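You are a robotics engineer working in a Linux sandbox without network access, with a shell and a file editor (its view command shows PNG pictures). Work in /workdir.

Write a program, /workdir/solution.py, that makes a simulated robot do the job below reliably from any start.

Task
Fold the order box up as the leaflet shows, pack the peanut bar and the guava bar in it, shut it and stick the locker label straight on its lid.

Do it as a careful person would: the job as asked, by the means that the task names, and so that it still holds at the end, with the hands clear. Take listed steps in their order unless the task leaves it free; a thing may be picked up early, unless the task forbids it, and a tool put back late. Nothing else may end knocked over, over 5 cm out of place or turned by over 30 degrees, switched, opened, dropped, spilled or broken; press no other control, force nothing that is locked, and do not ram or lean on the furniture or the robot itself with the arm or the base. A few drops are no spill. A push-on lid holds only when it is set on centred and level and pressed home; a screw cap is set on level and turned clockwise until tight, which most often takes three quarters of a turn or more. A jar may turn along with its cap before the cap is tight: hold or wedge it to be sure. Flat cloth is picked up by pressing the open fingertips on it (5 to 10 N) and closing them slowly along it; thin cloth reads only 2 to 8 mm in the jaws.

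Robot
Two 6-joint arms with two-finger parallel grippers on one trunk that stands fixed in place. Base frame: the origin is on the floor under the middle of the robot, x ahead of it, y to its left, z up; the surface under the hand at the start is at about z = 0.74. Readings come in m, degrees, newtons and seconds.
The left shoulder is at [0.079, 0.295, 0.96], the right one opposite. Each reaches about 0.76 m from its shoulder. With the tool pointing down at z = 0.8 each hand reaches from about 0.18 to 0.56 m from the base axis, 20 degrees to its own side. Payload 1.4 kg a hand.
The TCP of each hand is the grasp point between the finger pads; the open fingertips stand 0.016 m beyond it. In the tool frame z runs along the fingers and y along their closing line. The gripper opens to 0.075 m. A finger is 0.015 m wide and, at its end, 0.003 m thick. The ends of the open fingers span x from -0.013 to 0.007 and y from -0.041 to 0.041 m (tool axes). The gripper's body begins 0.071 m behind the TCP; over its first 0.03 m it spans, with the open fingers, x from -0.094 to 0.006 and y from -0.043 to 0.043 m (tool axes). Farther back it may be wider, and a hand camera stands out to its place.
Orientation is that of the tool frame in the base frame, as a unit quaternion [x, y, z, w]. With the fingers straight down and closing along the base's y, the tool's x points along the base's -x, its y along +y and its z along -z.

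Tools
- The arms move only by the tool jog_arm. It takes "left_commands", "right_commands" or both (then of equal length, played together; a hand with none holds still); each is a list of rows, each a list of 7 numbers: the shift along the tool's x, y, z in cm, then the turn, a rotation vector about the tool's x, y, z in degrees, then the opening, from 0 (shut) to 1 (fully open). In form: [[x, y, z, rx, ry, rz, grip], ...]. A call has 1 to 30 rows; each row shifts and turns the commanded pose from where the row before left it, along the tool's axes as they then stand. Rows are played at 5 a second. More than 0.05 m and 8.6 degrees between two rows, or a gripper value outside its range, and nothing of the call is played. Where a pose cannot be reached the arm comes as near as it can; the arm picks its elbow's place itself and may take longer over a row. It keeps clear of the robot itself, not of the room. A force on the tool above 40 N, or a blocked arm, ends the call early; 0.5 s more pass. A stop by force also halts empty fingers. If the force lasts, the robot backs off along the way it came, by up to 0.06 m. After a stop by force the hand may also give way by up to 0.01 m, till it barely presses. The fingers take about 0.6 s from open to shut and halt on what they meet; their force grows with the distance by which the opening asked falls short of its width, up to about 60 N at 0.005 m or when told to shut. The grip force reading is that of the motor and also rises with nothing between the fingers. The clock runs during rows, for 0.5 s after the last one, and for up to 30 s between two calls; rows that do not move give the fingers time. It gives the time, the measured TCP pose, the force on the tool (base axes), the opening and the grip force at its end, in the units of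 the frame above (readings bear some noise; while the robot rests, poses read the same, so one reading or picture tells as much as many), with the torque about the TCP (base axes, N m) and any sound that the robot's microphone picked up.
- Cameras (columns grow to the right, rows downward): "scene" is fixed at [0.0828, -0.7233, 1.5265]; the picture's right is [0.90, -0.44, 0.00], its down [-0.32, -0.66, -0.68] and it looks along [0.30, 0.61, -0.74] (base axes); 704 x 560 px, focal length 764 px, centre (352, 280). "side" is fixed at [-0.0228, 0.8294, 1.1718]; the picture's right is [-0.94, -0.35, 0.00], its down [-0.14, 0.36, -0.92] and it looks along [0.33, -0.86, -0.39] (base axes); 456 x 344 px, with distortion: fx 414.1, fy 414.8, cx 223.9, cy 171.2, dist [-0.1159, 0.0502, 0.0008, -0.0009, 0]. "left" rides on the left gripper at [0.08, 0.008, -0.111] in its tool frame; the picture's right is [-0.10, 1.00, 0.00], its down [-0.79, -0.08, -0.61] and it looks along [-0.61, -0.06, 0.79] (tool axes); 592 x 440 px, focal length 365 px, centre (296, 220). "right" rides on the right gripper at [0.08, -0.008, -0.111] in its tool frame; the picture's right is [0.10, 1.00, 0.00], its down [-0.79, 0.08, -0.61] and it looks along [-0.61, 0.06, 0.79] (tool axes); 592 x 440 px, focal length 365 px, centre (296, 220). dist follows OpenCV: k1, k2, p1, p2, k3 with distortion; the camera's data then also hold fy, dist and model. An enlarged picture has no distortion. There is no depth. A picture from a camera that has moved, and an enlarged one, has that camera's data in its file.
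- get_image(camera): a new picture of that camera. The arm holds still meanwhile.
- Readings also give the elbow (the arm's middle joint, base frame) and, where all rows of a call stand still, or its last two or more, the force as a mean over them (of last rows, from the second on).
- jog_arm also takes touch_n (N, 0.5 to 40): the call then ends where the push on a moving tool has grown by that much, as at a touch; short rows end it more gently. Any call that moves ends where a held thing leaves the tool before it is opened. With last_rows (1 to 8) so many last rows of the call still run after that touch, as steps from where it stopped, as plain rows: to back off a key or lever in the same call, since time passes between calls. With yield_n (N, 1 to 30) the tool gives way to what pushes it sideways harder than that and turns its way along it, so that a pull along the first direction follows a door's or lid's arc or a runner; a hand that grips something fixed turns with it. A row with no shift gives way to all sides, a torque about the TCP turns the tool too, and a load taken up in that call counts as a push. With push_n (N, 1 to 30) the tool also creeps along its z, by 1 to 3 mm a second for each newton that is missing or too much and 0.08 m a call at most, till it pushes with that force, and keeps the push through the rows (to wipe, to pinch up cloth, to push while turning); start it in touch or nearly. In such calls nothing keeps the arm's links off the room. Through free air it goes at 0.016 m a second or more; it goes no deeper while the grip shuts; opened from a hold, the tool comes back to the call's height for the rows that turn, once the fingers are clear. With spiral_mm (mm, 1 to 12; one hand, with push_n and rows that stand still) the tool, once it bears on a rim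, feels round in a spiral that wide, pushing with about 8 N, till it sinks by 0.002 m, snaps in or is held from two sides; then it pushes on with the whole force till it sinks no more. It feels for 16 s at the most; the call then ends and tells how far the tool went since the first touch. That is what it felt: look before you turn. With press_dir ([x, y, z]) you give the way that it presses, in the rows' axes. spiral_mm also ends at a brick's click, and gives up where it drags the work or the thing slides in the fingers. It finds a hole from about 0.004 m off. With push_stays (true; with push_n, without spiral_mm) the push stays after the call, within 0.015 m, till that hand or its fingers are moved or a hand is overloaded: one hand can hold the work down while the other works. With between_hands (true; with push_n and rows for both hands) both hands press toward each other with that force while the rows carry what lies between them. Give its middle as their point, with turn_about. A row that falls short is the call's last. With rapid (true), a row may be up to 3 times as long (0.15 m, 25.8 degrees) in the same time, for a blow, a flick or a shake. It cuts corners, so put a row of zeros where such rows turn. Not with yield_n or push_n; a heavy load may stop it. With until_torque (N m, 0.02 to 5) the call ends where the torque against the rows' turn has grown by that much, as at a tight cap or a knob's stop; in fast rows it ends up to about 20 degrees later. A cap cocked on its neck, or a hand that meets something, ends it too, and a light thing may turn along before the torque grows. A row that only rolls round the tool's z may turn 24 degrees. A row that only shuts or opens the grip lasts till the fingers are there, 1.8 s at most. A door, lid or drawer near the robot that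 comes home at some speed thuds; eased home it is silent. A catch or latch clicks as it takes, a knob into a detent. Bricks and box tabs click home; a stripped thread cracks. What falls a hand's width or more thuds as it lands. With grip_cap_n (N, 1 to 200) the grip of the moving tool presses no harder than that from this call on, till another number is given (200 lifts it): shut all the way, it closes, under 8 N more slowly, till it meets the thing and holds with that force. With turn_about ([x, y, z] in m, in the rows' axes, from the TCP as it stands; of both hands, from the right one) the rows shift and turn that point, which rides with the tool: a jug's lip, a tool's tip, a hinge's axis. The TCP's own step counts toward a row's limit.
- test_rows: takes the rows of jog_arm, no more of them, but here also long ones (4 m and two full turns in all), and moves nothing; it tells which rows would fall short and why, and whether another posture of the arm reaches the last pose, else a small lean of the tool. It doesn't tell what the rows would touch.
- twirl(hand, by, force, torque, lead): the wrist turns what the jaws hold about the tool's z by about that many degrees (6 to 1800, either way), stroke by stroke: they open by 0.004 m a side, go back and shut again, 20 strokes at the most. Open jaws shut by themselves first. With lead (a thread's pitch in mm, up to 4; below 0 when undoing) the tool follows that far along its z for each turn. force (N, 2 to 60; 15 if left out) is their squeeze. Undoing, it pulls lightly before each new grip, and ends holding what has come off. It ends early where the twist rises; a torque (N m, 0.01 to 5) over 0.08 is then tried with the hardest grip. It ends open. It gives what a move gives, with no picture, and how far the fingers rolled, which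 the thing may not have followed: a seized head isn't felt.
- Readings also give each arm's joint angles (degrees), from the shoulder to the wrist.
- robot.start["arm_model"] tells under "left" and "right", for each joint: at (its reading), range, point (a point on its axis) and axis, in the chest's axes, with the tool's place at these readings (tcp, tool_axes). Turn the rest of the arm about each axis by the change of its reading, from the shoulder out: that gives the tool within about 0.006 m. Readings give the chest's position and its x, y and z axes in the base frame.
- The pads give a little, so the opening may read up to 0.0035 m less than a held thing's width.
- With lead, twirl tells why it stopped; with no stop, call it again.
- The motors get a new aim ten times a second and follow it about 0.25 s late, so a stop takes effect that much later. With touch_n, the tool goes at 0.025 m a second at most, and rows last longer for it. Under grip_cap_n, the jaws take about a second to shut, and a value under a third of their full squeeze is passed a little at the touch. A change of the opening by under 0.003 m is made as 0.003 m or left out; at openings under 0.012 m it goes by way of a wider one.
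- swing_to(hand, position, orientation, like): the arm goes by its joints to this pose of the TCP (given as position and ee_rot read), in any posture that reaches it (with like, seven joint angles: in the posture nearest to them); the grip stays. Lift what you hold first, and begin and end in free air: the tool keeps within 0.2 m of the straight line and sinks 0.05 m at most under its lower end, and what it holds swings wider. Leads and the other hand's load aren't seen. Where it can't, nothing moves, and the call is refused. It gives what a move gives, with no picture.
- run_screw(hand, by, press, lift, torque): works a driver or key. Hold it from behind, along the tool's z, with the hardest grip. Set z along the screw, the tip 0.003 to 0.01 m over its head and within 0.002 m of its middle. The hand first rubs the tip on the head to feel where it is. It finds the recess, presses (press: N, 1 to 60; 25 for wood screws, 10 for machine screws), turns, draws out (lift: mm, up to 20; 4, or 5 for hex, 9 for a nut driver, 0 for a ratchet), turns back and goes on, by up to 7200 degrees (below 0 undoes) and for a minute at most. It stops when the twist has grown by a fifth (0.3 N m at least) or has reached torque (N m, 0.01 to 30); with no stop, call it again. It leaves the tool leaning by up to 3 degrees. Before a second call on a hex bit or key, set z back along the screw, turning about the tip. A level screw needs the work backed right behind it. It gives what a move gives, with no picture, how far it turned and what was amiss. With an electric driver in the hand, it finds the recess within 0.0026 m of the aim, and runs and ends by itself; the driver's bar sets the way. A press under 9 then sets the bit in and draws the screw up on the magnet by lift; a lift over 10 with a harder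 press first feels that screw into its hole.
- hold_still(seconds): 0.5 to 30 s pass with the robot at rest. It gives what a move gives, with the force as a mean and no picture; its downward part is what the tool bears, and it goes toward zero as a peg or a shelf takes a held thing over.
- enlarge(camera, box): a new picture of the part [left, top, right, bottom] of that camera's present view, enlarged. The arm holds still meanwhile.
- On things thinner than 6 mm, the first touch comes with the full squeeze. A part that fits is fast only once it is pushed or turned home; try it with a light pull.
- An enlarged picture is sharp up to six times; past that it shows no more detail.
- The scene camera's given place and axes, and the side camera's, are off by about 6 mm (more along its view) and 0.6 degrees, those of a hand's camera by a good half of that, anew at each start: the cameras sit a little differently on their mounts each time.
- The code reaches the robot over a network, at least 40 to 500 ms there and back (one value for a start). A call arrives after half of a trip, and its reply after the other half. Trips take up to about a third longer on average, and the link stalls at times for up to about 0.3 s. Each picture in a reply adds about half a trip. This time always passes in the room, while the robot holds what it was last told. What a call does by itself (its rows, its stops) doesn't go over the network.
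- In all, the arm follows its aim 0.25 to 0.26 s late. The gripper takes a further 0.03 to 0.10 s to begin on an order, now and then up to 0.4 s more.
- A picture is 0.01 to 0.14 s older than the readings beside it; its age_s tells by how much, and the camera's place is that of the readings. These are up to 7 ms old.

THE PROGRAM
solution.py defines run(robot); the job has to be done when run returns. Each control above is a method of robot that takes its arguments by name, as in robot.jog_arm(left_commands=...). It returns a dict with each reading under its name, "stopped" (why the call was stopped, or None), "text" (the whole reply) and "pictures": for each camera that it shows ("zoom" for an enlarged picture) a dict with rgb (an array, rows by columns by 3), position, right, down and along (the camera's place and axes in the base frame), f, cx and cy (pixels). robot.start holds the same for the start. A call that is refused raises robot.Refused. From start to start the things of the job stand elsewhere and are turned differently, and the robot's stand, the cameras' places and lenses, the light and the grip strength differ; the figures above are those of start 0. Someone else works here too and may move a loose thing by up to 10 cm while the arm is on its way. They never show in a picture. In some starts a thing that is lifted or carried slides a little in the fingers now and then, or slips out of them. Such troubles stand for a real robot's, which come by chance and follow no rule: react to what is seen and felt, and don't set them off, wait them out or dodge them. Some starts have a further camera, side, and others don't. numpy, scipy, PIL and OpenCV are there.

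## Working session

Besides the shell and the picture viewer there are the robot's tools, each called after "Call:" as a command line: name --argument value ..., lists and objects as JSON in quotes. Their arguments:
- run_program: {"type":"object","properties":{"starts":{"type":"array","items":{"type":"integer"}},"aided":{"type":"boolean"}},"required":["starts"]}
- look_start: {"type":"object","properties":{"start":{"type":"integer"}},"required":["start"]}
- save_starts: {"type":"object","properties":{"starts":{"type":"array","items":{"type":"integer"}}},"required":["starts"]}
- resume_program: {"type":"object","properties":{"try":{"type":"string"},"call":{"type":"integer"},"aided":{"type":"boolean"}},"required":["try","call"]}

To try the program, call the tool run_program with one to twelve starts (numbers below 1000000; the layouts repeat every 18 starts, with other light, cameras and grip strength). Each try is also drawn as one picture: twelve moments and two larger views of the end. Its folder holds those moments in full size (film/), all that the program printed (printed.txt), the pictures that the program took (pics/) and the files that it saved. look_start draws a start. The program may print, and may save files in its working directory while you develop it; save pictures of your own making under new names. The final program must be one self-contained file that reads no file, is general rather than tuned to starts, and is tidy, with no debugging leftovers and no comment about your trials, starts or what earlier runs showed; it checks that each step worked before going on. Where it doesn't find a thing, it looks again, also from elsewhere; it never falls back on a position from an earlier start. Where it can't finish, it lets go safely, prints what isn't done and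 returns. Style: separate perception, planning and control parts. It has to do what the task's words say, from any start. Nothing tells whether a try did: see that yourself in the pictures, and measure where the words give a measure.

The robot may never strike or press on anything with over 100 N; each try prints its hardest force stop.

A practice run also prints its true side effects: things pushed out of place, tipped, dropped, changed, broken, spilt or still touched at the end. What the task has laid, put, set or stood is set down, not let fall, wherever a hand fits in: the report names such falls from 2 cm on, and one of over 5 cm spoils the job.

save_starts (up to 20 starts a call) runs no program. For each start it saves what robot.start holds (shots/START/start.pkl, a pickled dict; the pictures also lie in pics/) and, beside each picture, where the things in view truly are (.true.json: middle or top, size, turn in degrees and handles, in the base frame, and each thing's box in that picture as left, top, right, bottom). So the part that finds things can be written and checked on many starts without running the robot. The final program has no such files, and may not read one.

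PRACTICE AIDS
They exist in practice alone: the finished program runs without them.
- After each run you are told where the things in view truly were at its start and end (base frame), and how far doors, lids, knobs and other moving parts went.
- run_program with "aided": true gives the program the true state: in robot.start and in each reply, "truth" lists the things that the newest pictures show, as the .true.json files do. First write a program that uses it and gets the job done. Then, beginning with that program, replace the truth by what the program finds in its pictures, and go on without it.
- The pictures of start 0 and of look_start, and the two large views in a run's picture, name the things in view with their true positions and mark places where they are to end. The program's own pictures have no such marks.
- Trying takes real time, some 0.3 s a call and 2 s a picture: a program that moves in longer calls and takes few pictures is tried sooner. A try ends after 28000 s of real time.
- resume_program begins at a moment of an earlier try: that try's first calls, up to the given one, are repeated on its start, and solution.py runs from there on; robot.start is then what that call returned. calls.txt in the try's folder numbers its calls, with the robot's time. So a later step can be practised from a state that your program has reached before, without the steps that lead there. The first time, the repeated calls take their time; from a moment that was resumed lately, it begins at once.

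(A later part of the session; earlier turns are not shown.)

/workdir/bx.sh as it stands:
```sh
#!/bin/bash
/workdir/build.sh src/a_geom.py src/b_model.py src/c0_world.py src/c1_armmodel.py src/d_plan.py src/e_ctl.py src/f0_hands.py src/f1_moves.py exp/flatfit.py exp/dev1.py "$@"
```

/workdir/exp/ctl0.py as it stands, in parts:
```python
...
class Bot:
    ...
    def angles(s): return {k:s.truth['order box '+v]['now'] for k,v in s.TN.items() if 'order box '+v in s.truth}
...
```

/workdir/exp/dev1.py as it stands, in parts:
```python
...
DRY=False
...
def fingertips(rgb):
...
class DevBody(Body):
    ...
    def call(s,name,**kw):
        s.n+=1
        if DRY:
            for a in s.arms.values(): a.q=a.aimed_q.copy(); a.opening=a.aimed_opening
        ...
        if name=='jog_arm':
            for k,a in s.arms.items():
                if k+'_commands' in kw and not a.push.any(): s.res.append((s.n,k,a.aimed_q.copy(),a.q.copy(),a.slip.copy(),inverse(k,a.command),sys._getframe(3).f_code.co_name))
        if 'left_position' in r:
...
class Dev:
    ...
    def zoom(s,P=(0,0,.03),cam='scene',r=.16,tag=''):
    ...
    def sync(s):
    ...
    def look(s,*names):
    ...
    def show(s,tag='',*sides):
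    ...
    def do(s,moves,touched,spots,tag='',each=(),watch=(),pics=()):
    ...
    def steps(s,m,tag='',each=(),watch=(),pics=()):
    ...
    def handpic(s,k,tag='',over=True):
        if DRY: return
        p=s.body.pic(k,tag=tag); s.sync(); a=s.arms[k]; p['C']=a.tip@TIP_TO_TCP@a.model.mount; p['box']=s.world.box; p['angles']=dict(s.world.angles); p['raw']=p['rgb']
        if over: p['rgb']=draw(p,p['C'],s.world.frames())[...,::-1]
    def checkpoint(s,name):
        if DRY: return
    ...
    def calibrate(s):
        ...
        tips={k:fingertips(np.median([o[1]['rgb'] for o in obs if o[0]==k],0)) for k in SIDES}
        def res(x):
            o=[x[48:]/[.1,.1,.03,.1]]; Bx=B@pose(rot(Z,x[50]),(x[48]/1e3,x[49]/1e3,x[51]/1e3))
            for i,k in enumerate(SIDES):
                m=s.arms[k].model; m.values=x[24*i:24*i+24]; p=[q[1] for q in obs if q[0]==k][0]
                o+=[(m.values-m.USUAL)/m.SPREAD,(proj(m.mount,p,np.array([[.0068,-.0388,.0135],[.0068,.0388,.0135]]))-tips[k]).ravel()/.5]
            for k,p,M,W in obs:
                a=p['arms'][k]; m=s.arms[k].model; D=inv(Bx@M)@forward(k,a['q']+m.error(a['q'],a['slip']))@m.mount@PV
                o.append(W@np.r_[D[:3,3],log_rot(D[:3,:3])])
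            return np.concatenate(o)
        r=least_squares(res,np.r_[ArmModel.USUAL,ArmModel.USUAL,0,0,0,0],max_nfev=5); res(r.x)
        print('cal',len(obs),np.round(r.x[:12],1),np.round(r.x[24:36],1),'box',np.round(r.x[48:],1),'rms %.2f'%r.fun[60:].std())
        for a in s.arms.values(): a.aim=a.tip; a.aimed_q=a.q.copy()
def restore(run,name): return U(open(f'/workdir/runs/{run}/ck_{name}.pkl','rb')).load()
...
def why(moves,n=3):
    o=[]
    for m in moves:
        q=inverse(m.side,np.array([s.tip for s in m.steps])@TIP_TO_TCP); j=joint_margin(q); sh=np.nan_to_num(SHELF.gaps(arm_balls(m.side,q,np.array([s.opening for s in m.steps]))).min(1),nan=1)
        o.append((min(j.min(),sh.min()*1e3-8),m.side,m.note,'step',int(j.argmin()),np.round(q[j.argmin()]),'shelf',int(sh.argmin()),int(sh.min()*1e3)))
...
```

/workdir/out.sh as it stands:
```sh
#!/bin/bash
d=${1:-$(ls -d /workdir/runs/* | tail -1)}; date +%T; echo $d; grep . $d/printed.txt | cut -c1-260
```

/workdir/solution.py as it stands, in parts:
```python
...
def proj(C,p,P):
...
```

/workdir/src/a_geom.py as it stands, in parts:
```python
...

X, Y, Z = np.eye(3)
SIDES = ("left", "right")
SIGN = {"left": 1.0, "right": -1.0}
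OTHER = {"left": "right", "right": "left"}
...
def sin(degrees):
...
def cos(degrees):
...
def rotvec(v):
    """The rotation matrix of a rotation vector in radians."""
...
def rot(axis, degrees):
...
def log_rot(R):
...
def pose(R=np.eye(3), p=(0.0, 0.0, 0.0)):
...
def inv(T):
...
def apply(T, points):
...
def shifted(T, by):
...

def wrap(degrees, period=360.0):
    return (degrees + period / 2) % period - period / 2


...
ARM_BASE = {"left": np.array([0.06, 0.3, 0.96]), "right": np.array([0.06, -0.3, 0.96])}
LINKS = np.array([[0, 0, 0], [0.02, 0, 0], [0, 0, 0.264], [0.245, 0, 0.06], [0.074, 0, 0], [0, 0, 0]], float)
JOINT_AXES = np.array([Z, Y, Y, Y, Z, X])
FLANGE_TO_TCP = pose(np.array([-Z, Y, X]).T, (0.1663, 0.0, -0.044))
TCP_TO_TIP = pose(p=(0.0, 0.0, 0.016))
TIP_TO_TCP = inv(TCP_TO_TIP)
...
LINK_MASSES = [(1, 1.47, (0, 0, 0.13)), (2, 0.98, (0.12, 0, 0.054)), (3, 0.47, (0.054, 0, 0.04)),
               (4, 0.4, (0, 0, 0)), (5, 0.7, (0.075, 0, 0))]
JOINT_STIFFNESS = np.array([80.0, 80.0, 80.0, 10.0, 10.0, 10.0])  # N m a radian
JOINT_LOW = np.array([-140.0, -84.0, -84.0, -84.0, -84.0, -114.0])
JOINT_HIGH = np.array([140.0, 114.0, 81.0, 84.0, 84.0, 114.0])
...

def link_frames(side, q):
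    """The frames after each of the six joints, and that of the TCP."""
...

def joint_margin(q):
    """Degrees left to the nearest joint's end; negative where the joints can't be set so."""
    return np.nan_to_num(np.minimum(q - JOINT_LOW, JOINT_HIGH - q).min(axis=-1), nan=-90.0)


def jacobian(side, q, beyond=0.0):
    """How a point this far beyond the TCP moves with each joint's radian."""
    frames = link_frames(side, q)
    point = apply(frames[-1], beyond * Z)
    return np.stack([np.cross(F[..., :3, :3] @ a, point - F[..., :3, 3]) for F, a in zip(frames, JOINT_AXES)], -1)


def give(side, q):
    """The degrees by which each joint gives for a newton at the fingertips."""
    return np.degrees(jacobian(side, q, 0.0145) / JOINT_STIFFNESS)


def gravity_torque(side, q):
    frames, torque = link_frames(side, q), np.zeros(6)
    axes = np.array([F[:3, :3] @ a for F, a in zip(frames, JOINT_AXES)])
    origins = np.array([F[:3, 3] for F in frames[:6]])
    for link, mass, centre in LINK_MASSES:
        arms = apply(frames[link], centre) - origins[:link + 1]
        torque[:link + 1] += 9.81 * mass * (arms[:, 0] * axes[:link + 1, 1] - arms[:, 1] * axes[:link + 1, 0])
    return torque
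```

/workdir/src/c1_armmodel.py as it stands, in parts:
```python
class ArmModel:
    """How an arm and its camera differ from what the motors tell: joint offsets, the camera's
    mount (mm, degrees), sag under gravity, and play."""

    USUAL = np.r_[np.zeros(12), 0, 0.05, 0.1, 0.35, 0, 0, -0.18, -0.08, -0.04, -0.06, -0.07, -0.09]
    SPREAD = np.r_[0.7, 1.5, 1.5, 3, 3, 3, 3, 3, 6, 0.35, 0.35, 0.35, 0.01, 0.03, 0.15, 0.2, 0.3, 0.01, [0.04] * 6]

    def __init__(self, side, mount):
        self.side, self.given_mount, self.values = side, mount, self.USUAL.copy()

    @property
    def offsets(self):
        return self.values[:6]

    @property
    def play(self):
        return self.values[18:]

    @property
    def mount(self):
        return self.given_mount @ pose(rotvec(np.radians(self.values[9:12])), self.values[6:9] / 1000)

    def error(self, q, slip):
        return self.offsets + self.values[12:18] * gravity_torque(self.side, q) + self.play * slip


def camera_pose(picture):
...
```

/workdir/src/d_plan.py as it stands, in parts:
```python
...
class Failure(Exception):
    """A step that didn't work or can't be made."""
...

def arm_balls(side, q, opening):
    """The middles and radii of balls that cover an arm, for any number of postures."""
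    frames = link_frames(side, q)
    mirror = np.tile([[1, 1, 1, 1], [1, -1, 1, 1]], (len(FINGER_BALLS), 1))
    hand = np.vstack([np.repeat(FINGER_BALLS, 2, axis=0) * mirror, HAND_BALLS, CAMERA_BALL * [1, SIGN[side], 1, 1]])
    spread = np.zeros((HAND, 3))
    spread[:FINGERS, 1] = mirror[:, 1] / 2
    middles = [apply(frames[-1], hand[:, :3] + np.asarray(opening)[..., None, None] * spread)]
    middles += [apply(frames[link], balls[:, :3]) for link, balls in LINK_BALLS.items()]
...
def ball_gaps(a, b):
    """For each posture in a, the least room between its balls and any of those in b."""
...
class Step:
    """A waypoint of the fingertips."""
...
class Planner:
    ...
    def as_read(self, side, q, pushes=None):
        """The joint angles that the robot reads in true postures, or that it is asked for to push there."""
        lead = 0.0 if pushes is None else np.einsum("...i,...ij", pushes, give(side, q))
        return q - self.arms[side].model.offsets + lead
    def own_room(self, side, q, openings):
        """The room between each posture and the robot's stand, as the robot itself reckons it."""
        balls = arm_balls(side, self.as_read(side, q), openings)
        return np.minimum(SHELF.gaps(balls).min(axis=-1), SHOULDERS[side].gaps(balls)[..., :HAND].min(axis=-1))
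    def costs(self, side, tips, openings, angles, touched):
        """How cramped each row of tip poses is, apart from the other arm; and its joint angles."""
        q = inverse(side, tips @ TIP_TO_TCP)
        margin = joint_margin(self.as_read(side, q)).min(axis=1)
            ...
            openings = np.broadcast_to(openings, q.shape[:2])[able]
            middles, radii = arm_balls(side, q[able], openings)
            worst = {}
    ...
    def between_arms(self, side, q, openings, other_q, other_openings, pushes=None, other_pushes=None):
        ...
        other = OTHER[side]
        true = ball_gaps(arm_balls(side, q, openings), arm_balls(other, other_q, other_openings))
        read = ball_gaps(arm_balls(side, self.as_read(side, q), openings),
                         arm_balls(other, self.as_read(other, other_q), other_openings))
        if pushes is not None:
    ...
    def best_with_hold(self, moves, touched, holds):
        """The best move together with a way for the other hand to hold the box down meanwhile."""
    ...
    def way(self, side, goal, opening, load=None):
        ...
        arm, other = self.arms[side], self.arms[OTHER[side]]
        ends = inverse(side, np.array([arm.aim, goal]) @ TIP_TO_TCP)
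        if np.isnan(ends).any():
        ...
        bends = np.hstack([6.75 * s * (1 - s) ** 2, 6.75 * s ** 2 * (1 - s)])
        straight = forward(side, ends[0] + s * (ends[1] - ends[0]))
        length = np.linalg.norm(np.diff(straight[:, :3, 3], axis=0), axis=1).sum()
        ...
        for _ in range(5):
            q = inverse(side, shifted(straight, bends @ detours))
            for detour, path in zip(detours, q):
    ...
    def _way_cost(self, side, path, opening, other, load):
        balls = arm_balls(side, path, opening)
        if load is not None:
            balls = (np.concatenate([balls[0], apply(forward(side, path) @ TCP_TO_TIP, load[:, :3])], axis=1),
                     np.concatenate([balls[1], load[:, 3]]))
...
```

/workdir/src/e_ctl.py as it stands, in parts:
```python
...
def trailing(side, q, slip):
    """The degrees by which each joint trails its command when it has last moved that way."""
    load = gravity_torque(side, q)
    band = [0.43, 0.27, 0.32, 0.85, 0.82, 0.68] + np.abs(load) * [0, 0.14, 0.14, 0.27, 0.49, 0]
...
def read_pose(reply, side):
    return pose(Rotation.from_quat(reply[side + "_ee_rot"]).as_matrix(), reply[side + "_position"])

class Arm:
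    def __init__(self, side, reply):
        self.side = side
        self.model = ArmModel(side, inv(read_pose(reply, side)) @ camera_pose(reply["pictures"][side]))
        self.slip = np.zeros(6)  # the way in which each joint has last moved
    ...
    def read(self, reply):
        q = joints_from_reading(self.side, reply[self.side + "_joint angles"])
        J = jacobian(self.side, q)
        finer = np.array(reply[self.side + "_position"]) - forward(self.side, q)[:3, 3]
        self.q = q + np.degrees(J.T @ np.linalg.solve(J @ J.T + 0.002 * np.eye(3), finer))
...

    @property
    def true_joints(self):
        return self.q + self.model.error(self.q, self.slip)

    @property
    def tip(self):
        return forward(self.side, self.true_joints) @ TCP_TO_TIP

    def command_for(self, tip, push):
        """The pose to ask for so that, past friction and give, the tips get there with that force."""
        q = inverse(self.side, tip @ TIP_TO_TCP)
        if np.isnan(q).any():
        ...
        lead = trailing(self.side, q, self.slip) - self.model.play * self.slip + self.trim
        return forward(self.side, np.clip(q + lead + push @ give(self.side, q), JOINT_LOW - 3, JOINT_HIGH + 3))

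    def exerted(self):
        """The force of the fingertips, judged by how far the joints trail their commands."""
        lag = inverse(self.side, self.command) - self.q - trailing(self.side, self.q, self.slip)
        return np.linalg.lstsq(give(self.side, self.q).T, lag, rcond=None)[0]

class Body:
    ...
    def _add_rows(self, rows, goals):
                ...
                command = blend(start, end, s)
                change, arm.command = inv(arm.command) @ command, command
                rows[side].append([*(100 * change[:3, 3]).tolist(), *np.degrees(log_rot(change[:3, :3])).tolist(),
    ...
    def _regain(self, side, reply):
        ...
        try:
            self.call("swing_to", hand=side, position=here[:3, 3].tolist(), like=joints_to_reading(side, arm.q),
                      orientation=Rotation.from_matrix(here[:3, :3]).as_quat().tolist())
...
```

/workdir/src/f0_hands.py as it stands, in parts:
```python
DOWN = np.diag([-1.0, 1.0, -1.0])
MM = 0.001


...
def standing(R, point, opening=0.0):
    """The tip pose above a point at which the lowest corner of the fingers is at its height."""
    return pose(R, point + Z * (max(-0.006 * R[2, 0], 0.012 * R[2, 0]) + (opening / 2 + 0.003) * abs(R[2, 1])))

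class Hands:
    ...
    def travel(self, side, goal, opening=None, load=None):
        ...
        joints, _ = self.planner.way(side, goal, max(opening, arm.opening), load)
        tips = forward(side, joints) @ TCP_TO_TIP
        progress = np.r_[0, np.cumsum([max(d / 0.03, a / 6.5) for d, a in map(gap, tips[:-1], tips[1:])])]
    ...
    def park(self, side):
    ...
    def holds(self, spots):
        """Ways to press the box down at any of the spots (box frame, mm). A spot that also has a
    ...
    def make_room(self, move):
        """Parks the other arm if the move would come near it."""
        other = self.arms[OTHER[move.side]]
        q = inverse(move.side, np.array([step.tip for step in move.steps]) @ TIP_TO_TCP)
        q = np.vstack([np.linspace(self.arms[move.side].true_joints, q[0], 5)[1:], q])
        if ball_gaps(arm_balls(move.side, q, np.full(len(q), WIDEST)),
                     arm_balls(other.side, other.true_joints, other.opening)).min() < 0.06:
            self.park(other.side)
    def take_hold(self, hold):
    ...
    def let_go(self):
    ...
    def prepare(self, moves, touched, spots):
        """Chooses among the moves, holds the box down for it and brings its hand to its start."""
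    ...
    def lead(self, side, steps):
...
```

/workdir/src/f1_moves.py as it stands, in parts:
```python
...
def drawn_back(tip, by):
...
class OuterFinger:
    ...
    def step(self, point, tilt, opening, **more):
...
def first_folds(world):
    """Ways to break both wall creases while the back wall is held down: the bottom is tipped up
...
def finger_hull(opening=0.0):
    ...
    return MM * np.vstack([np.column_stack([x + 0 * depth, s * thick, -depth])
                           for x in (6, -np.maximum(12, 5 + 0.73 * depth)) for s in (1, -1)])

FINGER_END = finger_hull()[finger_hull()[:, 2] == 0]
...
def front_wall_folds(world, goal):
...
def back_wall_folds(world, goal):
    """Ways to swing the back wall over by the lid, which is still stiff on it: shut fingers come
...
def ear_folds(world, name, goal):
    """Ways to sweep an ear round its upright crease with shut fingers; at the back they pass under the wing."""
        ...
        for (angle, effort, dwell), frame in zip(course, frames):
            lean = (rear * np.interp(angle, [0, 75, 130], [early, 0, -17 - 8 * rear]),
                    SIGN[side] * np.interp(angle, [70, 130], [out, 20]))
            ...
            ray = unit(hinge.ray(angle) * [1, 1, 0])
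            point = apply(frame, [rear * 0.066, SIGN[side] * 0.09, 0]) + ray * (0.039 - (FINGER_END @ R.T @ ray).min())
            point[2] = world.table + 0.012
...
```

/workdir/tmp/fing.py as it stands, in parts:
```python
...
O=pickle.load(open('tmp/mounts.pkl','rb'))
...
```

```bash
cd /workdir
python3 - <<'E'
import re
s=open('src/a_geom.py').read()
i=s.index('def link_frames'); 
s=s[:i]+'''def joint_margin(q):
    """Degrees left to the nearest joint's end; negative where the joints can't be set so."""
    return np.nan_to_num(np.minimum(q - JOINT_LOW, JOINT_HIGH - q).min(axis=-1), nan=-90.0)


class Chain:
    """An arm's links, from its base to the point between its fingertips."""

    def __init__(self, side, misplacement=np.eye(4)):
        self.side, self.base = side, pose(p=ARM_BASE[side]) @ misplacement

    def frames(self, q):
        """The frames after each of the six joints, and that of the tips."""
        T, frames = self.base, []
        for i, (link, axis) in enumerate(zip(LINKS, JOINT_AXES)):
            T = T @ pose(rot(axis, q[..., i]), link)
            frames.append(T)
        return frames + [T @ FLANGE_TO_TIP]

    def forward(self, q):
        return self.frames(q)[-1]

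    def inverse(self, tip):
        """The elbow-up joint angles for tip poses; NaN where they are out of reach."""
        F = inv(self.base) @ tip @ inv(FLANGE_TO_TIP)
        w = F[..., :3, 3]
        yaw = np.arctan2(w[..., 1], w[..., 0])
        M = rot(Z, -np.degrees(yaw)) @ F[..., :3, :3]
        pitch = np.arctan2(-M[..., 2, 0], M[..., 0, 0])
        swing = np.arcsin(np.clip(M[..., 1, 0], -1, 1))
        roll = np.arctan2(-M[..., 1, 2], M[..., 1, 1])
        r = np.hypot(w[..., 0], w[..., 1]) - LINKS[1, 0] - LINKS[4, 0] * np.cos(pitch)
        h = w[..., 2] + LINKS[4, 0] * np.sin(pitch)
        upper, fore = LINKS[2, 2], np.linalg.norm(LINKS[3])
        cosine = (r * r + h * h - upper ** 2 - fore ** 2) / (2 * upper * fore)
        bend = np.arccos(np.where(np.abs(cosine) > 1, np.nan, cosine))
        shoulder = np.arctan2(r, h) - np.arctan2(fore * np.sin(bend), upper + fore * np.cos(bend))
        elbow = bend - np.arctan2(LINKS[3, 0], LINKS[3, 2])
        return np.degrees(np.stack([yaw, shoulder, elbow, pitch - shoulder - elbow, swing, roll], axis=-1))

    def jacobian(self, q, short=0.0):
        """How a point this far short of the tips moves with each joint's radian."""
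        frames = self.frames(q)
        point = apply(frames[-1], -short * Z)
        return np.stack([np.cross(F[..., :3, :3] @ a, point - F[..., :3, 3]) for F, a in zip(frames, JOINT_AXES)], -1)

    def give(self, q):
        """The degrees by which each joint gives for a newton at the fingertips."""
        return np.degrees(self.jacobian(q) / JOINT_STIFFNESS)

    def gravity_torque(self, q):
        frames, torque = self.frames(q), np.zeros(q.shape)
        for link, mass, centre in LINK_MASSES:
            place = apply(frames[link], centre)
            for i in range(link + 1):
                lever, axis = place - frames[i][..., :3, 3], frames[i][..., :3, :3] @ JOINT_AXES[i]
                torque[..., i] += 9.81 * mass * (lever[..., 0] * axis[..., 1] - lever[..., 1] * axis[..., 0])
        return torque


AS_BUILT = {side: Chain(side) for side in SIDES}  # the arms as the robot itself reckons them
'''
s=s.replace("FLANGE_TO_TCP = pose(np.array([-Z, Y, X]).T, (0.1663, 0.0, -0.044))","FLANGE_TO_TIP = pose(np.array([-Z, Y, X]).T, (0.1823, 0.0, -0.044))")
s=s.replace('''def wrap(''','''def nudge(values):
    """The pose of a small shift in mm and a turn in degrees."""
    return pose(rotvec(np.radians(values[3:])), values[:3] * MM)


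def wrap(''').replace('X, Y, Z = np.eye(3)','X, Y, Z = np.eye(3)\nMM = 0.001')
open('src/a_geom.py','w').write(s)

open('src/c1_armmodel.py','w').write('''class ArmModel:
    """How an arm and its camera differ from what the motors tell. The rows of its values are the
    joints' offsets, their sag under gravity, their play, and how base and camera are misplaced."""

    USUAL = np.array([[0] * 6, [0, 0.05, 0.16, 0.36, 0.05, 0], [-0.21, -0.07, -0.05, 0.13, 0.11, 0.16],
                      [0, 0, 1, 0, -0.7, 0], [0] * 6], float)
    SPREAD = np.array([[0.5, 0.7, 0.8, 3, 3, 3], [0.01, 0.02, 0.06, 0.1, 0.2, 0.01], [0.04] * 6,
                       [12, 8, 3, 0.4, 0.5, 0.1], [3.5, 3.5, 5, 0.35, 0.35, 0.35]])

    def __init__(self, side, mount):
        self.side, self.given_mount = side, mount
        self.adopt(self.USUAL)

    def adopt(self, values):
        self.values = values.reshape(5, 6)
        self.offsets, self.sag, self.play, base, camera = self.values
        self.chain, self.mount = Chain(self.side, nudge(base)), self.given_mount @ nudge(camera)

    def error(self, q, slip):
        return self.offsets + self.sag * self.chain.gravity_torque(q) + self.play * slip


def camera_pose(picture):
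    U, _, V = np.linalg.svd(np.array([picture["right"], picture["down"], picture["along"]]).T)
    return pose(U @ V, picture["position"])
''')

s=open('src/d_plan.py').read()
R=lambda a,b:globals().__setitem__('s',s.replace(a,b)) if a in s else print('MISSING',a)
R("def arm_balls(side, q, opening):","def arm_balls(chain, q, opening):")
R("frames = link_frames(side, q)","frames = chain.frames(q)")
R("CAMERA_BALL * [1, SIGN[side], 1, 1]","CAMERA_BALL * [1, SIGN[chain.side], 1, 1]")
R("apply(frames[-1], hand","apply(frames[-1] @ TIP_TO_TCP, hand")
R("pushes, give(side, q))","pushes, AS_BUILT[side].give(q))")
R("balls = arm_balls(side, self.as_read(side, q), openings)","balls = arm_balls(AS_BUILT[side], self.as_read(side, q), openings)")
R("q = inverse(side, tips @ TIP_TO_TCP)","chain = self.arms[side].chain\n        q = chain.inverse(tips)")
R("arm_balls(side, q[able], openings)","arm_balls(chain, q[able], openings)")
R("ball_gaps(arm_balls(side, q, openings), arm_balls(other, other_q, other_openings))","ball_gaps(arm_balls(self.arms[side].chain, q, openings),\n                         arm_balls(self.arms[other].chain, other_q, other_openings))")
R("arm_balls(side, self.as_read","arm_balls(AS_BUILT[side], self.as_read")
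R("arm_balls(other, self.as_read","arm_balls(AS_BUILT[other], self.as_read")
R("inverse(side, np.array([arm.aim, goal]) @ TIP_TO_TCP)","arm.chain.inverse(np.array([arm.aim, goal]))")
R("forward(side, ends[0]","arm.chain.forward(ends[0]")
R("inverse(side, shifted(","arm.chain.inverse(shifted(")
R("balls = arm_balls(side, path, opening)","chain = self.arms[side].chain\n        balls = arm_balls(chain, path, opening)")
R("forward(side, path) @ TCP_TO_TIP","chain.forward(path)")
open('src/d_plan.py','w').write(s)

s=open('src/e_ctl.py').read()
R("load = gravity_torque(side, q)","load = AS_BUILT[side].gravity_torque(q)")
R('''    return pose(Rotation.from_quat(reply[side + "_ee_rot"]).as_matrix(), reply[side + "_position"])''','''    """Where the motors say that the fingertips are."""
    return pose(Rotation.from_quat(reply[side + "_ee_rot"]).as_matrix(), reply[side + "_position"]) @ TCP_TO_TIP''')
R("        self.side = side\n","        self.side, self.built = side, AS_BUILT[side]\n")
R("J = jacobian(self.side, q)","J = self.built.jacobian(q, TCP_TO_TIP[2, 3])")
R("- forward(self.side, q)[:3, 3]","- (self.built.forward(q) @ TIP_TO_TCP)[:3, 3]")
R('''    @property
    def true_joints''','''    @property
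    def chain(self):
        return self.model.chain

    @property
    def true_joints''')
R("forward(self.side, self.true_joints) @ TCP_TO_TIP","self.chain.forward(self.true_joints)")
R("inverse(self.side, tip @ TIP_TO_TCP)","self.chain.inverse(tip)")
R("forward(self.side, np.clip(q + lead + push @ give(self.side, q)","self.built.forward(np.clip(q + lead + push @ self.built.give(q)")
R("inverse(self.side, self.command)","self.built.inverse(self.command)")
R("give(self.side, self.q)","self.built.give(self.q)")
R("inv(arm.command) @ command, command","TCP_TO_TIP @ inv(arm.command) @ command @ TIP_TO_TCP, command")
R("position=here[:3, 3].tolist()","position=(here @ TIP_TO_TCP)[:3, 3].tolist()")
open('src/e_ctl.py','w').write(s)

s=open('src/f0_hands.py').read()
R("MM = 0.001\n","")
R("forward(side, joints) @ TCP_TO_TIP","arm.chain.forward(joints)")
R("other = self.arms[OTHER[move.side]]","arm, other = self.arms[move.side], self.arms[OTHER[move.side]]")
R("inverse(move.side, np.array([step.tip for step in move.steps]) @ TIP_TO_TCP)","arm.chain.inverse(np.array([step.tip for step in move.steps]))")
R("self.arms[move.side].true_joints","arm.true_joints")
R("arm_balls(move.side, q","arm_balls(arm.chain, q"); R("arm_balls(other.side,","arm_balls(other.chain,")
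R("0.012 * R[2, 0]","0.006 * R[2, 0]")
open('src/f0_hands.py','w').write(s)

s=open('exp/dev1.py').read()
R("inverse(k,a.command)","a.built.inverse(a.command)")
a=s.index("        def res(x):"); b=s.index("        for a in s.arms.values(): a.aim=a.tip")
s=s[:a]+'''        def res(x):
            o=[]
            for i,k in enumerate(SIDES):
                m=s.arms[k].model; m.adopt(x[30*i:30*i+30]); O=[q for q in obs if q[0]==k]; p=O[0][1]; q,sl=(np.array([y[1]['arms'][k][n] for y in O]) for n in('q','slip'))
                D=np.array([inv(B@y[2]) for y in O])@m.chain.forward(q+m.error(q,sl))@m.mount@PV
                o+=[((m.values-m.USUAL)/m.SPREAD).ravel(),(proj(m.mount,p,np.array([[.0068,-.0388,-.0025],[.0068,.0388,-.0025]]))-tips[k]).ravel()/.5,np.einsum('nij,nj->ni',[y[3] for y in O],np.c_[D[:,:3,3],log_rot(D[:,:3,:3])]).ravel()]
            return np.concatenate(o)
        r=least_squares(res,np.tile(ArmModel.USUAL.ravel(),2),max_nfev=5); res(r.x)
        print('cal',len(obs),np.round(r.x[18:23],1),np.round(r.x[48:53],1),'rms %.2f'%r.fun.std())
'''+s[b:]
R("q=inverse(m.side,np.array([s.tip for s in m.steps])@TIP_TO_TCP)","ch=D.arms[m.side].chain; q=ch.inverse(np.array([s.tip for s in m.steps]))"); R("arm_balls(m.side,q","arm_balls(ch,q")
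open('exp/dev1.py','w').write(s)
E
grep -n "forward(\|inverse(\|give(\|jacobian(\|link_frames\|gravity_torque(" src/f1_moves.py exp/dev1.py | cut -c1-160; for r in 019 036 037; do sed -n '/^def main/,$p' runs/${r}_start4/solution.py 2>/dev/null; done; ls runs/036_start4 | head; cat exp/e13.py exp/e15.py
```

```text
exp/dev1.py:35:                if k+'_commands' in kw and not a.push.any(): s.res.append((s.n,k,a.aimed_q.copy(),a.q.copy(),a.slip.copy(),a.built.inverse(a.comm
exp/dev1.py:139:                D=np.array([inv(B@y[2]) for y in O])@m.chain.forward(q+m.error(q,sl))@m.mount@PV
exp/dev1.py:154:        ch=D.arms[m.side].chain; q=ch.inverse(np.array([s.tip for s in m.steps])); j=joint_margin(q); sh=np.nan_to_num(SHELF.gaps(arm_balls(ch,q
def main(robot):
    global D
    d=D=Dev(robot); w=d.world; n='left wing'
    d.calibrate(); d.zoom(r=.3); d.sync(); d.checkpoint('cal')
    def up(h,along,flip,finger):
        return [Step(finger(38,a,-1.5,15),.03,angles={n:a}) for a in (20,60,100,140,100,60)]+[Step(finger(75,65,-1.5,15),.03,angles={n:70})]
    d.do(edge_lifts(w,n,49.5,(183,),up),[n],[(u,v,1.5) for u in(130,160,190) for v in(-70,-35,0,35)],'wing',each=(1,2,3,7,10,14),watch=['back','lid',n])
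    d.checkpoint('wing')
    h=Hinge(w,n); ms=[]
    for slant in (0,-10,-20):
        R=astride(h,80,-1,slant); T=pose(R,h.point(175,22,80))
        S=[Step(shifted(T,.05*Z),.05),Step(T,.05,exact=True)]+[Step(T,o,angles={n:80}) for o in (.003,0,0)]; G=inv(w.frames(**{n:80})[n])@T
        for b,l in ((20,0),(45,0),(70,-20),(85,-35),(100,-50),(115,-65),(130,-80),(145,-95),(160,-110),(130,-80),(90,-45)):
            A={n:80,'back':b,'lid':l}; S.append(Step(w.frames(**A)[n]@G,0,angles=A,pace=.01))
        S+=[Step(S[-1].tip,.05,angles=A),Step(S[-1].tip@pose(p=(0,0,-.04)),.05,angles=A)]; ms.append(Move('left',S,abs(slant)/10,slant))
    d.do(ms,[n],[(u,v,1.5) for u in(-20,10) for v in(-185,-125,-70)],'back',each=(1,4,6,7,8,9,10,11,12,13,14,15),watch=['back','lid',n],pics=(6,13,-1))
    d.checkpoint('back')


def main(robot):
    global D
    d=D=restore('019_start4','cal'); w=d.world; H=d.hands
    m=d.do(first_folds(w),['front','bottom'],[(100,v,1.5) for v in range(-75,76,25)],'S1',watch=['front','back'])
    H.let_go(); H.park(OTHER[m.side]); d.look('front','back'); d.show('free',m.side); d.checkpoint('S1')
    k=m.side; held=inv(w.frames()['front'])@d.arms[k].tip
    w.box=pose(p=(.35,0,.7415))
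    st=[Step(w.frames(bottom=b,front=f)['front']@held) for b,f in ((15,50),(0,62))]
    H.lead(k,st); d.look('front','back'); d.show('placed',k); w.angles['bottom']=0
    spots=[(10,v,1.5,0) for v in (-190,190)]; F=['front','left front ear','right front ear']
    mv,hold=H.planner.best_with_hold([x for x in front_wall_folds(w,142) if x.side==k],F,H.holds(spots)); H.take_hold(hold)
    H.lead(k,[replace(st[-1],opening=.04),Step(drawn_back(st[-1].tip,.045),.04)]); d.look('front','back'); d.show('released',k)
    d.do(front_wall_folds(w,142),F,spots,'S3',watch=['front','back']); d.checkpoint('S3')
    d.do(back_wall_folds(w,137),['tuck'],spots,'S2',each=(3,5,7,8),watch=['back','lid'],pics=(3,8))
    d.checkpoint('S2')
    for k in SIDES:
        for e in ('front','back'):
            n=f'{k} {e} ear'; d.do(ear_folds(w,n,150),[n,e],spots,n,each=(5,9),watch=[n,e],pics=(9,))
    d.checkpoint('ears')


def main(robot):
    global D
    d=D=restore('036_start4','S1'); w=d.world; H=d.hands
    k='left'; held=inv(w.frames()['front'])@d.arms[k].tip
    w.box=pose(p=(.35,0,.7415))
    st=[Step(w.frames(bottom=b,front=f)['front']@held) for b,f in ((15,50),(0,62))]
    H.lead(k,st); d.flat=1; d.look('front','back'); d.show('placed',k); w.angles['bottom']=0
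    spots=[(10,v,1.5,0) for v in (-190,190)]; F=['front','left front ear','right front ear']; sp2=[(25,v,1.5,90) for v in (-100,-50,50,100)]
    mv,hold=H.planner.best_with_hold([x for x in front_wall_folds(w,142) if x.side==k],F,H.holds(sp2)); H.take_hold(hold)
    H.lead(k,[replace(st[-1],opening=.04),Step(drawn_back(st[-1].tip,.045),.04)]); d.look('front','back'); d.show('released',k)
    d.do(front_wall_folds(w,142),F,sp2,'S3',watch=['front','back']); d.checkpoint('S3')
    d.do(back_wall_folds(w,139),['tuck'],spots,'S2',each=(3,5,7,8),watch=['back','lid'],pics=(3,8))
    d.checkpoint('S2')
    for k in SIDES:
        for e in ('front','back'):
            n=f'{k} {e} ear'; d.do(ear_folds(w,n,150),[n,e],spots+[(0,v,1.5,90) for v in (-100,100)],n,each=(3,5,9),watch=[n,e],pics=(9,))
    d.checkpoint('ears')


calls.txt
ck_S1.pkl
ck_S2.pkl
ck_S3.pkl
ck_ears.pkl
film
film.png
log.pkl
pics
printed.txt
def main(robot):
    global D
    d=Dev(robot); H=d.hands; rng=np.random.default_rng(1); out=[]
    for k in SIDES: H.travel(k,pose(hand(0),(0.30,SIGN[k]*0.38,0.93)),0.)
    def rows(k,Ts):
        o=[];c=d.arms[k].command
        for T in Ts:
            ch=inv(c)@T;c=T;o.append([*(100*ch[:3,3]).tolist(),*np.degrees(log_rot(ch[:3,:3])).tolist(),0.])
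        return o
    def samp(k):
        while 1:
            a=rng.uniform(0,360); T=pose(hand(rng.uniform(-180,180),rng.uniform(0,60)*np.array([cos(a),sin(a)])),[rng.uniform(.2,.58),SIGN[k]*rng.uniform(-.15,.2),rng.uniform(.68,.93)])
            q=inverse(k,T)
            if joint_margin(q)>3 and SHELF.gaps(arm_balls(k,q,0.)).min()>.03: return q
    while len(out)<1200:
        a=SIDES[len(out)%2]; b=OTHER[a]; qa=samp(a); qb=samp(b)
        sw=np.arange(-50,30,.5); Q=qb-SIGN[b]*sw[:,None]*np.eye(6)[0]; B=arm_balls(b,Q,np.zeros(len(Q)))
        g=ball_gaps(B,arm_balls(a,qa,0.)); i=np.flatnonzero(g<-.03)
        if g[0]<.13 or not len(i): continue
        i1=i[0]; i0=np.flatnonzero(g<.09)[0]
        if SHELF.gaps(B)[:i1+1].min()<.03: continue
        Qs=np.vstack([Q[0],Q[0],np.linspace(Q[i0],Q[i1],28)])
        try: r=robot.test_rows(**{a+'_commands':rows(a,[d.arms[a].command]+[forward(a,qa)]*29),b+'_commands':rows(b,forward(b,Qs))})
        except robot.Refused as e: print(e); continue
        out.append(dict(a=a,qa=qa,Qs=Qs,text=r['text']))
    pickle.dump(out,open('probe.pkl','wb')); print(out[0]['text'][:600])
def main(robot):
    global D
    d=D=restore('033_start4','S2'); w=d.world; H=d.hands
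    w.angles.update(back=75,lid=7); d.body.truth['order box back wall']['now']=75; d.body.truth['order box lid']['now']=7
    h=Hinge(w,'front'); ms=[]; a0=w.angles['front']
    for side,hd,ln,al in product(SIDES,range(-180,180,30),[(x,y) for x in (-10,-25) for y in (-25,0,25)],(-40,40)):
        R=w.box[:3,:3]@hand(hd,ln); P=lambda *a,**k:pushing(w,h,R,al,45,*a,**k)
        s0=P(a0,0,10); st=[Step(shifted(s0.tip,.04*Z)),s0,P(a0,0)]+[P(a) for a in (55,75,95,115,130,140)]
        ms.append(Move(side,st,0,(hd,ln,al)))
    m=d.do(ms,['front','left front ear','right front ear'],[(10,v,1.5,0) for v in (-190,190)]+[(20,v,1.5,90) for v in (-110,110)],'S3',each=(3,5,7),watch=['front'],pics=(7,))
    s=m.steps[-1]
    for f in (5,10,15,20):
        a=w.angles['front']; s=pushing(w,h,s.tip[:3,:3],m.note[2],45,a+3); s.push=f*unit(h.ray(a+90)-Z)
        H.lead(m.side,[s]); d.look('front'); d.show(f'F{f}',m.side)
    d.zoom()
    H.lead(m.side,[pushing(w,h,s.tip[:3,:3],m.note[2],45,a,e,c) for a,e,c in ((150,1,0),(130,.6,0),(110,.3,0),(90,0,0),(75,0,10))]); d.look('front'); d.show('rest',m.side)
    d.checkpoint('S3')
```

```bash
cd /workdir && python3 - <<'E'
R=lambda a,b:globals().__setitem__('s',s.replace(a,b)) if a in s else print('MISSING',a)
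s=open('exp/dev1.py').read(); R("a.tip@TIP_TO_TCP@a.model.mount","a.tip@a.model.mount")
R("    def checkpoint(s,name):","""    def need(s,name,lo,hi=200):
        if not DRY and not lo<=s.world.angles[name]<=hi: raise Failure(f'{name} at {s.world.angles[name]}')
    def checkpoint(s,name):""")
open('exp/dev1.py','w').write(s)
s=open('src/f1_moves.py').read()
R("-np.maximum(12, 5 + 0.73 * depth)","-6 - 0.73 * depth")
R("ray * (0.039 - (FINGER_END @ R.T @ ray).min())","ray * (0.036 - (FINGER_END @ R.T @ ray).min())")
R("-17 - 8 * rear","-22 - 10 * rear")
open('src/f1_moves.py','w').write(s)
E
cat > exp/e21.py <<'E'
def main(robot):
    global D
    d=D=Dev(robot); w=d.world; H=d.hands; d.calibrate(); d.zoom(r=.3); d.sync(); d.checkpoint('cal')
    m=d.do(first_folds(w),['front','bottom'],[(100,v,1.5) for v in range(-75,76,25)],'S1',watch=['front','back'])
    H.let_go(); H.park(OTHER[m.side]); d.look('front','back'); d.need('front',30); d.checkpoint('S1')
    k=m.side; held=inv(w.frames()['front'])@d.arms[k].tip
    w.box=pose(p=(.35,0,.7415))
    st=[Step(w.frames(bottom=b,front=f)['front']@held) for b,f in ((15,50),(0,62))]
    H.lead(k,st); d.flat=1; d.look('front','back'); d.show('placed',k); w.angles['bottom']=0
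    spots=[(10,v,1.5,0) for v in (-190,190)]; F=['front','left front ear','right front ear']; sp2=[(25,v,1.5,90) for v in (-100,-50,50,100)]
    mv,hold=H.planner.best_with_hold([x for x in front_wall_folds(w,142) if x.side==k],F,H.holds(sp2)); H.take_hold(hold)
    H.lead(k,[replace(st[-1],opening=.04),Step(drawn_back(st[-1].tip,.045),.04)]); d.look('front','back')
    d.do(front_wall_folds(w,142),F,sp2,'S3',each=(-6,),watch=['front','back']); d.checkpoint('S3')
    d.do(back_wall_folds(w,141),['tuck'],spots,'S2',each=(-5,),watch=['back','lid']); d.need('back',70)
    d.checkpoint('S2')
    for k in SIDES:
        for e in ('front','back'):
            n=f'{k} {e} ear'; d.do(ear_folds(w,n,150),[n],spots+[(0,v,1.5,90) for v in (-100,100)],n,each=(5,9),watch=[n,e]); d.need(n,70)
    d.checkpoint('ears')
E
./bx.sh exp/e21.py
```

```text
(no output)
```

Call:
run_program --starts '[4]' --aided true

```text
start 4: the program crashed; ended at 123 s after 50 calls; force stops 0; side effects: none; picture: runs/046_start4/film.png
truly, at the start (base frame, m): order box middle [0.365, 0.065, 0.741], turned -96.0 degrees; peanut bar middle [0.58, 0.353, 0.748], turned 123.0 degrees; order box inside top [0.369, 0.064, 0.743], turned -96.0 degrees; guava bar middle [0.319, 0.309, 0.748], turned 105.0 degrees; locker label middle [0.524, -0.265, 0.815], turned -123.0 degrees; order box right front ear middle [0.269, -0.04, 0.741], turned to -0.0 degrees (shut 90.0, open 0.0); order box right outer wall middle [0.352, -0.057, 0.741], turned to -0.0 degrees (shut 90.0, open 0.0); order box right wall top middle [0.348, -0.089, 0.741], turned to 0.0 degrees (shut 90.0, open 0.0); order box right inner wall middle [0.345, -0.121, 0.741], turned to 0.0 degrees (shut 90.0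, open 0.0); order box front wall middle [0.281, 0.074, 0.741], turned to 0.0 degrees (shut 90.0, open 0.0); order box left front ear middle [0.294, 0.188, 0.741], turned to -0.0 degrees (shut 90.0, open 0.0); order box left inner wall middle [0.386, 0.25, 0.741], turned to 0.0 degrees (shut 90.0, open 0.0); order box left wall top middle [0.382, 0.219, 0.741], turned to 0.0 degrees (shut 90.0, open 0.0); order box left outer wall middle [0.379, 0.186, 0.741], turned to -0.0 degrees (shut 90.0, open 0.0); order box right back ear middle [0.436, -0.059, 0.741], turned to 0.0 degrees (shut 90.0, open 0.0); order box back wall middle [0.45, 0.055, 0.741], turned to -0.0 degrees (shut 90.0, open 0.0)
truly, at the end (base frame, m): order box middle [0.366, 0.066, 0.742], turned -96.0 degrees; peanut bar middle [0.58, 0.353, 0.748], turned 123.0 degrees; order box inside top [0.37, 0.065, 0.743], turned -96.0 degrees; guava bar middle [0.319, 0.309, 0.748], turned 105.0 degrees; locker label middle [0.524, -0.265, 0.815], turned -123.0 degrees; order box front wall middle [0.281, 0.075, 0.742], turned to -0.0 degrees (shut 90.0, open 0.0); order box right front ear middle [0.27, -0.039, 0.742], turned to 0.1 degrees (shut 90.0, open 0.0); order box right outer wall middle [0.353, -0.056, 0.742], turned to 0.0 degrees (shut 90.0, open 0.0); order box right wall top middle [0.349, -0.088, 0.742], turned to -0.0 degrees (shut 90.0, open 0.0); order box back wall middle [0.451, 0.057, 0.742], turned to -0.0 degrees (shut 90.0, open 0.0); order box right back ear middle [0.437, -0.057, 0.742], turned to 0.3 degrees (shut 90.0, open 0.0); order box left front ear middle [0.294, 0.189, 0.742], turned to -0.0 degrees (shut 90.0, open 0.0); order box left outer wall middle [0.379,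 0.188, 0.742], turned to -0.0 degrees (shut 90.0, open 0.0); order box right inner wall middle [0.346, -0.12, 0.742], turned to -0.0 degrees (shut 90.0, open 0.0); order box left wall top middle [0.382, 0.22, 0.742], turned to -0.0 degrees (shut 90.0, open 0.0); order box left back ear middle [0.462, 0.171, 0.742], turned to 0.0 degrees (shut 90.0, open 0.0)
truly, parts that move: order box right front ear turns from 90 (shut) to 0 (open) degrees: -0 at the start, -0 to 0.1 on the way, 0.1 at the end; order box right outer wall turns from 90 (shut) to 0 (open) degrees: -0 at the start, -0 to -0 on the way, 0 at the end; order box right wall top turns from 90 (shut) to 0 (open) degrees: 0 at the start, 0 to 0 on the way, -0 at the end; order box right inner wall turns from 90 (shut) to 0 (open) degrees: 0 at the start, 0 to 0 on the way, -0 at the end; order box front wall turns from 90 (shut) to 0 (open) degrees: 0 at the start, 0 to 0 on the way, -0 at the end; order box left front ear turns from 90 (shut) to 0 (open) degrees: -0 at the start, -0 to -0 on the way, -0 at the end; order box left inner wall turns from 90 (shut) to 0 (open) degrees: 0 at the start, 0 to 0 on the way, 0 at the end; order box left wall top turns from 90 (shut) to 0 (open) degrees: 0 at the start, 0 to 0 on the way, -0 at the end
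cal 16 [ 7.4 -1.8 -0.7 -0.6 -0.7] [-19.3  -2.1   1.6   0.   -0.7] rms 1.11
CHECKPOINT cal 046_start4 37
# S1 left (-30, 1) cost 1.88 | hold (100, -75, 1.5) [-0.   -0.57] | cpu 2.4
48 115s S126 box 365,66,-6.5 | l -39,-32,101 e-1,-1,2 w[ 0.5 0.3 -1. ]
EXC Failure('front at -0.0') [('main', 1342), ('need', 1295)]
Traceback (most recent call last):
  File "solution.py", line 1329, in run
    if D and not DRY: pickle.dump(dict(log=D.body.log,res=D.body.res,models={k:a.model.__dict__ for k,a in D.arms.items()}),open('log.pkl','wb')); print('\n'*2500)
                      ~~~~~~~~~~~^^^^^^^^^^^^^^^^^^^^^^^^^^^^^^^^^^^^^^^^^^^^^^^^^^^^^^^^^^^^^^^^^^^^^^^^^^^^^^^^^^^^^^^^^^^^^^^^^^^^^^^^^^^^^^^^
_pickle.PicklingError: Can't pickle <class '<run_path>.Chain'>: import of module '<run_path>' failed
```

```bash
cd /workdir && ./out.sh
```

```text
07:29:15
/workdir/runs/046_start4
cal 16 [ 7.4 -1.8 -0.7 -0.6 -0.7] [-19.3  -2.1   1.6   0.   -0.7] rms 1.11
CHECKPOINT cal 046_start4 37
# S1 left (-30, 1) cost 1.88 | hold (100, -75, 1.5) [-0.   -0.57] | cpu 2.4
48 115s S126 box 365,66,-6.5 | l -39,-32,101 e-1,-1,2 w[ 0.5 0.3 -1. ]
EXC Failure('front at -0.0') [('main', 1342), ('need', 1295)]
Traceback (most recent call last):
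  File "solution.py", line 1329, in run
    if D and not DRY: pickle.dump(dict(log=D.body.log,res=D.body.res,models={k:a.model.__dict__ for k,a in D.arms.items()}),open('log.pkl','wb')); print('\n'*2500)
                      ~~~~~~~~~~~^^^^^^^^^^^^^^^^^^^^^^^^^^^^^^^^^^^^^^^^^^^^^^^^^^^^^^^^^^^^^^^^^^^^^^^^^^^^^^^^^^^^^^^^^^^^^^^^^^^^^^^^^^^^^^^^
_pickle.PicklingError: Can't pickle <class '<run_path>.Chain'>: import of module '<run_path>' failed
```

```bash
cd /workdir && sed -i "s/models={k:a.model.__dict__ for k,a in D.arms.items()}/models={k:dict(values=a.model.values,given_mount=a.model.given_mount) for k,a in D.arms.items()}/" exp/dev1.py && cat > exp/e22.py <<'E'
def main(robot):
    global D
    d=D=restore('046_start4','cal'); w=d.world; H=d.hands; d.cams=['left']
    m=H.prepare(first_folds(w),['front','bottom'],[(100,v,1.5) for v in range(-75,76,25)]); print(m.note)
    for i in range(1,17):
        H.lead(m.side,m.steps[i:i+1]); d.show(str(i),m.side)
        if i in (2,3,5,7): d.handpic('left',str(i))
E
./bx.sh exp/e22.py
```

```text
(no output)
```

Call:
resume_program --try "046_start4" --call 37 --aided true

```text
start 4: the program ran to its end; ended at 108 s after 23 calls; force stops 0; side effects: ob box back is still touched; picture: runs/047_start4/film.png
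truly, at the start (base frame, m): order box middle [0.365, 0.065, 0.741], turned -96.0 degrees; peanut bar middle [0.58, 0.353, 0.748], turned 123.0 degrees; order box inside top [0.369, 0.064, 0.743], turned -96.0 degrees; guava bar middle [0.319, 0.309, 0.748], turned 105.0 degrees; locker label middle [0.524, -0.265, 0.815], turned -123.0 degrees; order box right front ear middle [0.269, -0.04, 0.741], turned to -0.0 degrees (shut 90.0, open 0.0); order box right outer wall middle [0.352, -0.057, 0.741], turned to -0.0 degrees (shut 90.0, open 0.0); order box right wall top middle [0.348, -0.089, 0.741], turned to 0.0 degrees (shut 90.0, open 0.0); order box right inner wall middle [0.345, -0.121, 0.741], turned to 0.0 degrees (shut 90.0, open 0.0); order box front wall middle [0.281, 0.074, 0.741], turned to 0.0 degrees (shut 90.0, open 0.0); order box left front ear middle [0.294, 0.188, 0.741], turned to -0.0 degrees (shut 90.0, open 0.0); order box left inner wall middle [0.386, 0.25, 0.741], turned to 0.0 degrees (shut 90.0, open 0.0); order box left wall top middle [0.382, 0.219, 0.741], turned to 0.0 degrees (shut 90.0, open 0.0); order box left outer wall middle [0.379, 0.186, 0.741], turned to -0.0 degrees (shut 90.0, open 0.0); order box right back ear middle [0.436, -0.059, 0.741], turned to 0.0 degrees (shut 90.0, open 0.0); order box back wall middle [0.45, 0.055, 0.741], turned to -0.0 degrees (shut 90.0, open 0.0)
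truly, at the end (base frame, m): order box middle [0.366, 0.067, 0.742], turned -96.0 degrees; peanut bar middle [0.58, 0.353, 0.748], turned 123.0 degrees; order box inside top [0.37, 0.066, 0.743], turned -96.0 degrees; guava bar middle [0.319, 0.309, 0.748], turned 105.0 degrees; locker label middle [0.524, -0.265, 0.815], turned -123.0 degrees; order box right back ear middle [0.437, -0.057, 0.742], turned to 0.4 degrees (shut 90.0, open 0.0); order box right lid wing middle [0.524, -0.055, 0.742], turned to 0.3 degrees (shut 90.0, open 0.0); order box back wall middle [0.451, 0.057, 0.741], turned to 0.0 degrees (shut 90.0, open 0.0); order box right outer wall middle [0.352, -0.055, 0.742], turned to 0.6 degrees (shut 90.0, open 0.0); order box lid middle [0.534, 0.048, 0.742], turned to 0.1 degrees (shut 90.0, open 0.0); order box right wall top middle [0.349, -0.087, 0.742], turned to -0.0 degrees (shut 90.0, open 0.0); order box right inner wall middle [0.345, -0.119, 0.743], turned to -0.0 degrees (shut 90.0, open 0.0); order box front wall middle [0.281, 0.076, 0.742], turned to 0.9 degrees (shut 90.0, open 0.0); order box tuck flap middle [0.614, 0.039, 0.742], turned to -0.0 degrees (shut 90.0, open 0.0); order box right front ear middle [0.27, -0.038, 0.742], turned to 0.0 degrees (shut 90.0, open 0.0); order box left back ear middle [0.462, 0.172, 0.742], turned to 0.0 degrees (shut 90.0, open 0.0)
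truly, parts that move: order box right front ear turns from 90 (shut) to 0 (open) degrees: -0 at the start, -0 to -0 on the way, 0 at the end; order box right outer wall turns from 90 (shut) to 0 (open) degrees: -0 at the start, -0 to 0.6 on the way, 0.6 at the end; order box right wall top turns from 90 (shut) to 0 (open) degrees: 0 at the start, 0 to 0 on the way, -0 at the end; order box right inner wall turns from 90 (shut) to 0 (open) degrees: 0 at the start, 0 to 0 on the way, -0 at the end; order box front wall turns from 90 (shut) to 0 (open) degrees: 0 at the start, 0 to 0.9 on the way, 0.9 at the end; order box left front ear turns from 90 (shut) to 0 (open) degrees: -0 at the start, -0 to -0 on the way, -0 at the end; order box left inner wall turns from 90 (shut) to 0 (open) degrees: 0 at the start, 0 to 0 on the way, 0 at the end; order box left wall top turns from 90 (shut) to 0 (open) degrees: 0 at the start, 0 to 0 on the way, 0 at the end
```

```bash
cd /workdir && ./out.sh; python3 v.py
```

```text
07:31:26
/workdir/runs/047_start4
(-30, 1)
41 81s 1 box 365,66,-6.2 | l -98,-31,12 e-1,0,0 w[ 0.3 -0.4 -0.8] o55.0
42 82s 2 box 365,66,-5.9 | l -100,-29,1 e-3,2,-1 w[ 0.1 -0.2 -2.8] o55.0
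44 84s 3 box 365,66,-5.9 | l -96,-28,1 e-7,4,-1 w[ 2.7 -0.7 -3.2] o55.2
46 86s 4 box 365,66,-5.9 | l -94,-27,1 e-6,4,-1 w[ 7.4 -1.4 -2.8] o55.4
47 87s 5 box 365,66,-5.9 | l -94,-27,2 e-6,5,-8 w[ 6.4 -1.4 5.3] o55.9
49 89s 6 box 365,66,-5.9 | l -42,-48,51 e40,-21,14 w[ 0.9 0.4 -1. ] o55.0
50 91s 7 box 365,66,-5.9 | l -35,-44,78 e38,-17,9 w[ 0.2 0.1 -0.4] o55.0
52 93s 8 box 365,66,-5.9 | l -25,-40,103 e33,-13,5 w[ 0.1 0.3 -0.5] o55.0
53 96s 9 box 365,66,-5.9 | l -60,-34,56 e20,-6,5 w[-0.5 -0.3 -0. ] o55.0
54 97s 10 box 365,66,-5.9 | l -77,-31,36 e7,-1,1 w[-0.6 -0.5 0. ] o55.0
55 98s 11 box 365,66,-5.9 | l -90,-32,40 e5,-2,3 w[-1.3 -0. -0.8] o55.0
56 100s 12 box 365,66,-5.9 | l -97,-28,7 e-3,3,-0 w[ 0.4 -0.1 -0.3] o55.0
57 101s 13 box 366,66,-6.0 | l -85,-30,7 e0,1,0 w[ 2.8 -0.6 -0.7] o55.2
58 103s 14 box 366,67,-6.4 | l -63,-36,54 e11,-5,7 w[ 1.7 -0.6 -2.7] o55.0
59 106s 15 box 366,67,-6.4 | l -45,-36,97 e10,-5,7 w[ 1.1 -0.1 -2. ] o49.0
60 108s 16 box 366,67,-6.4 | l -14,-34,133 e3,-3,4 w[ 0.8 -0. -0.4] o29.9
```

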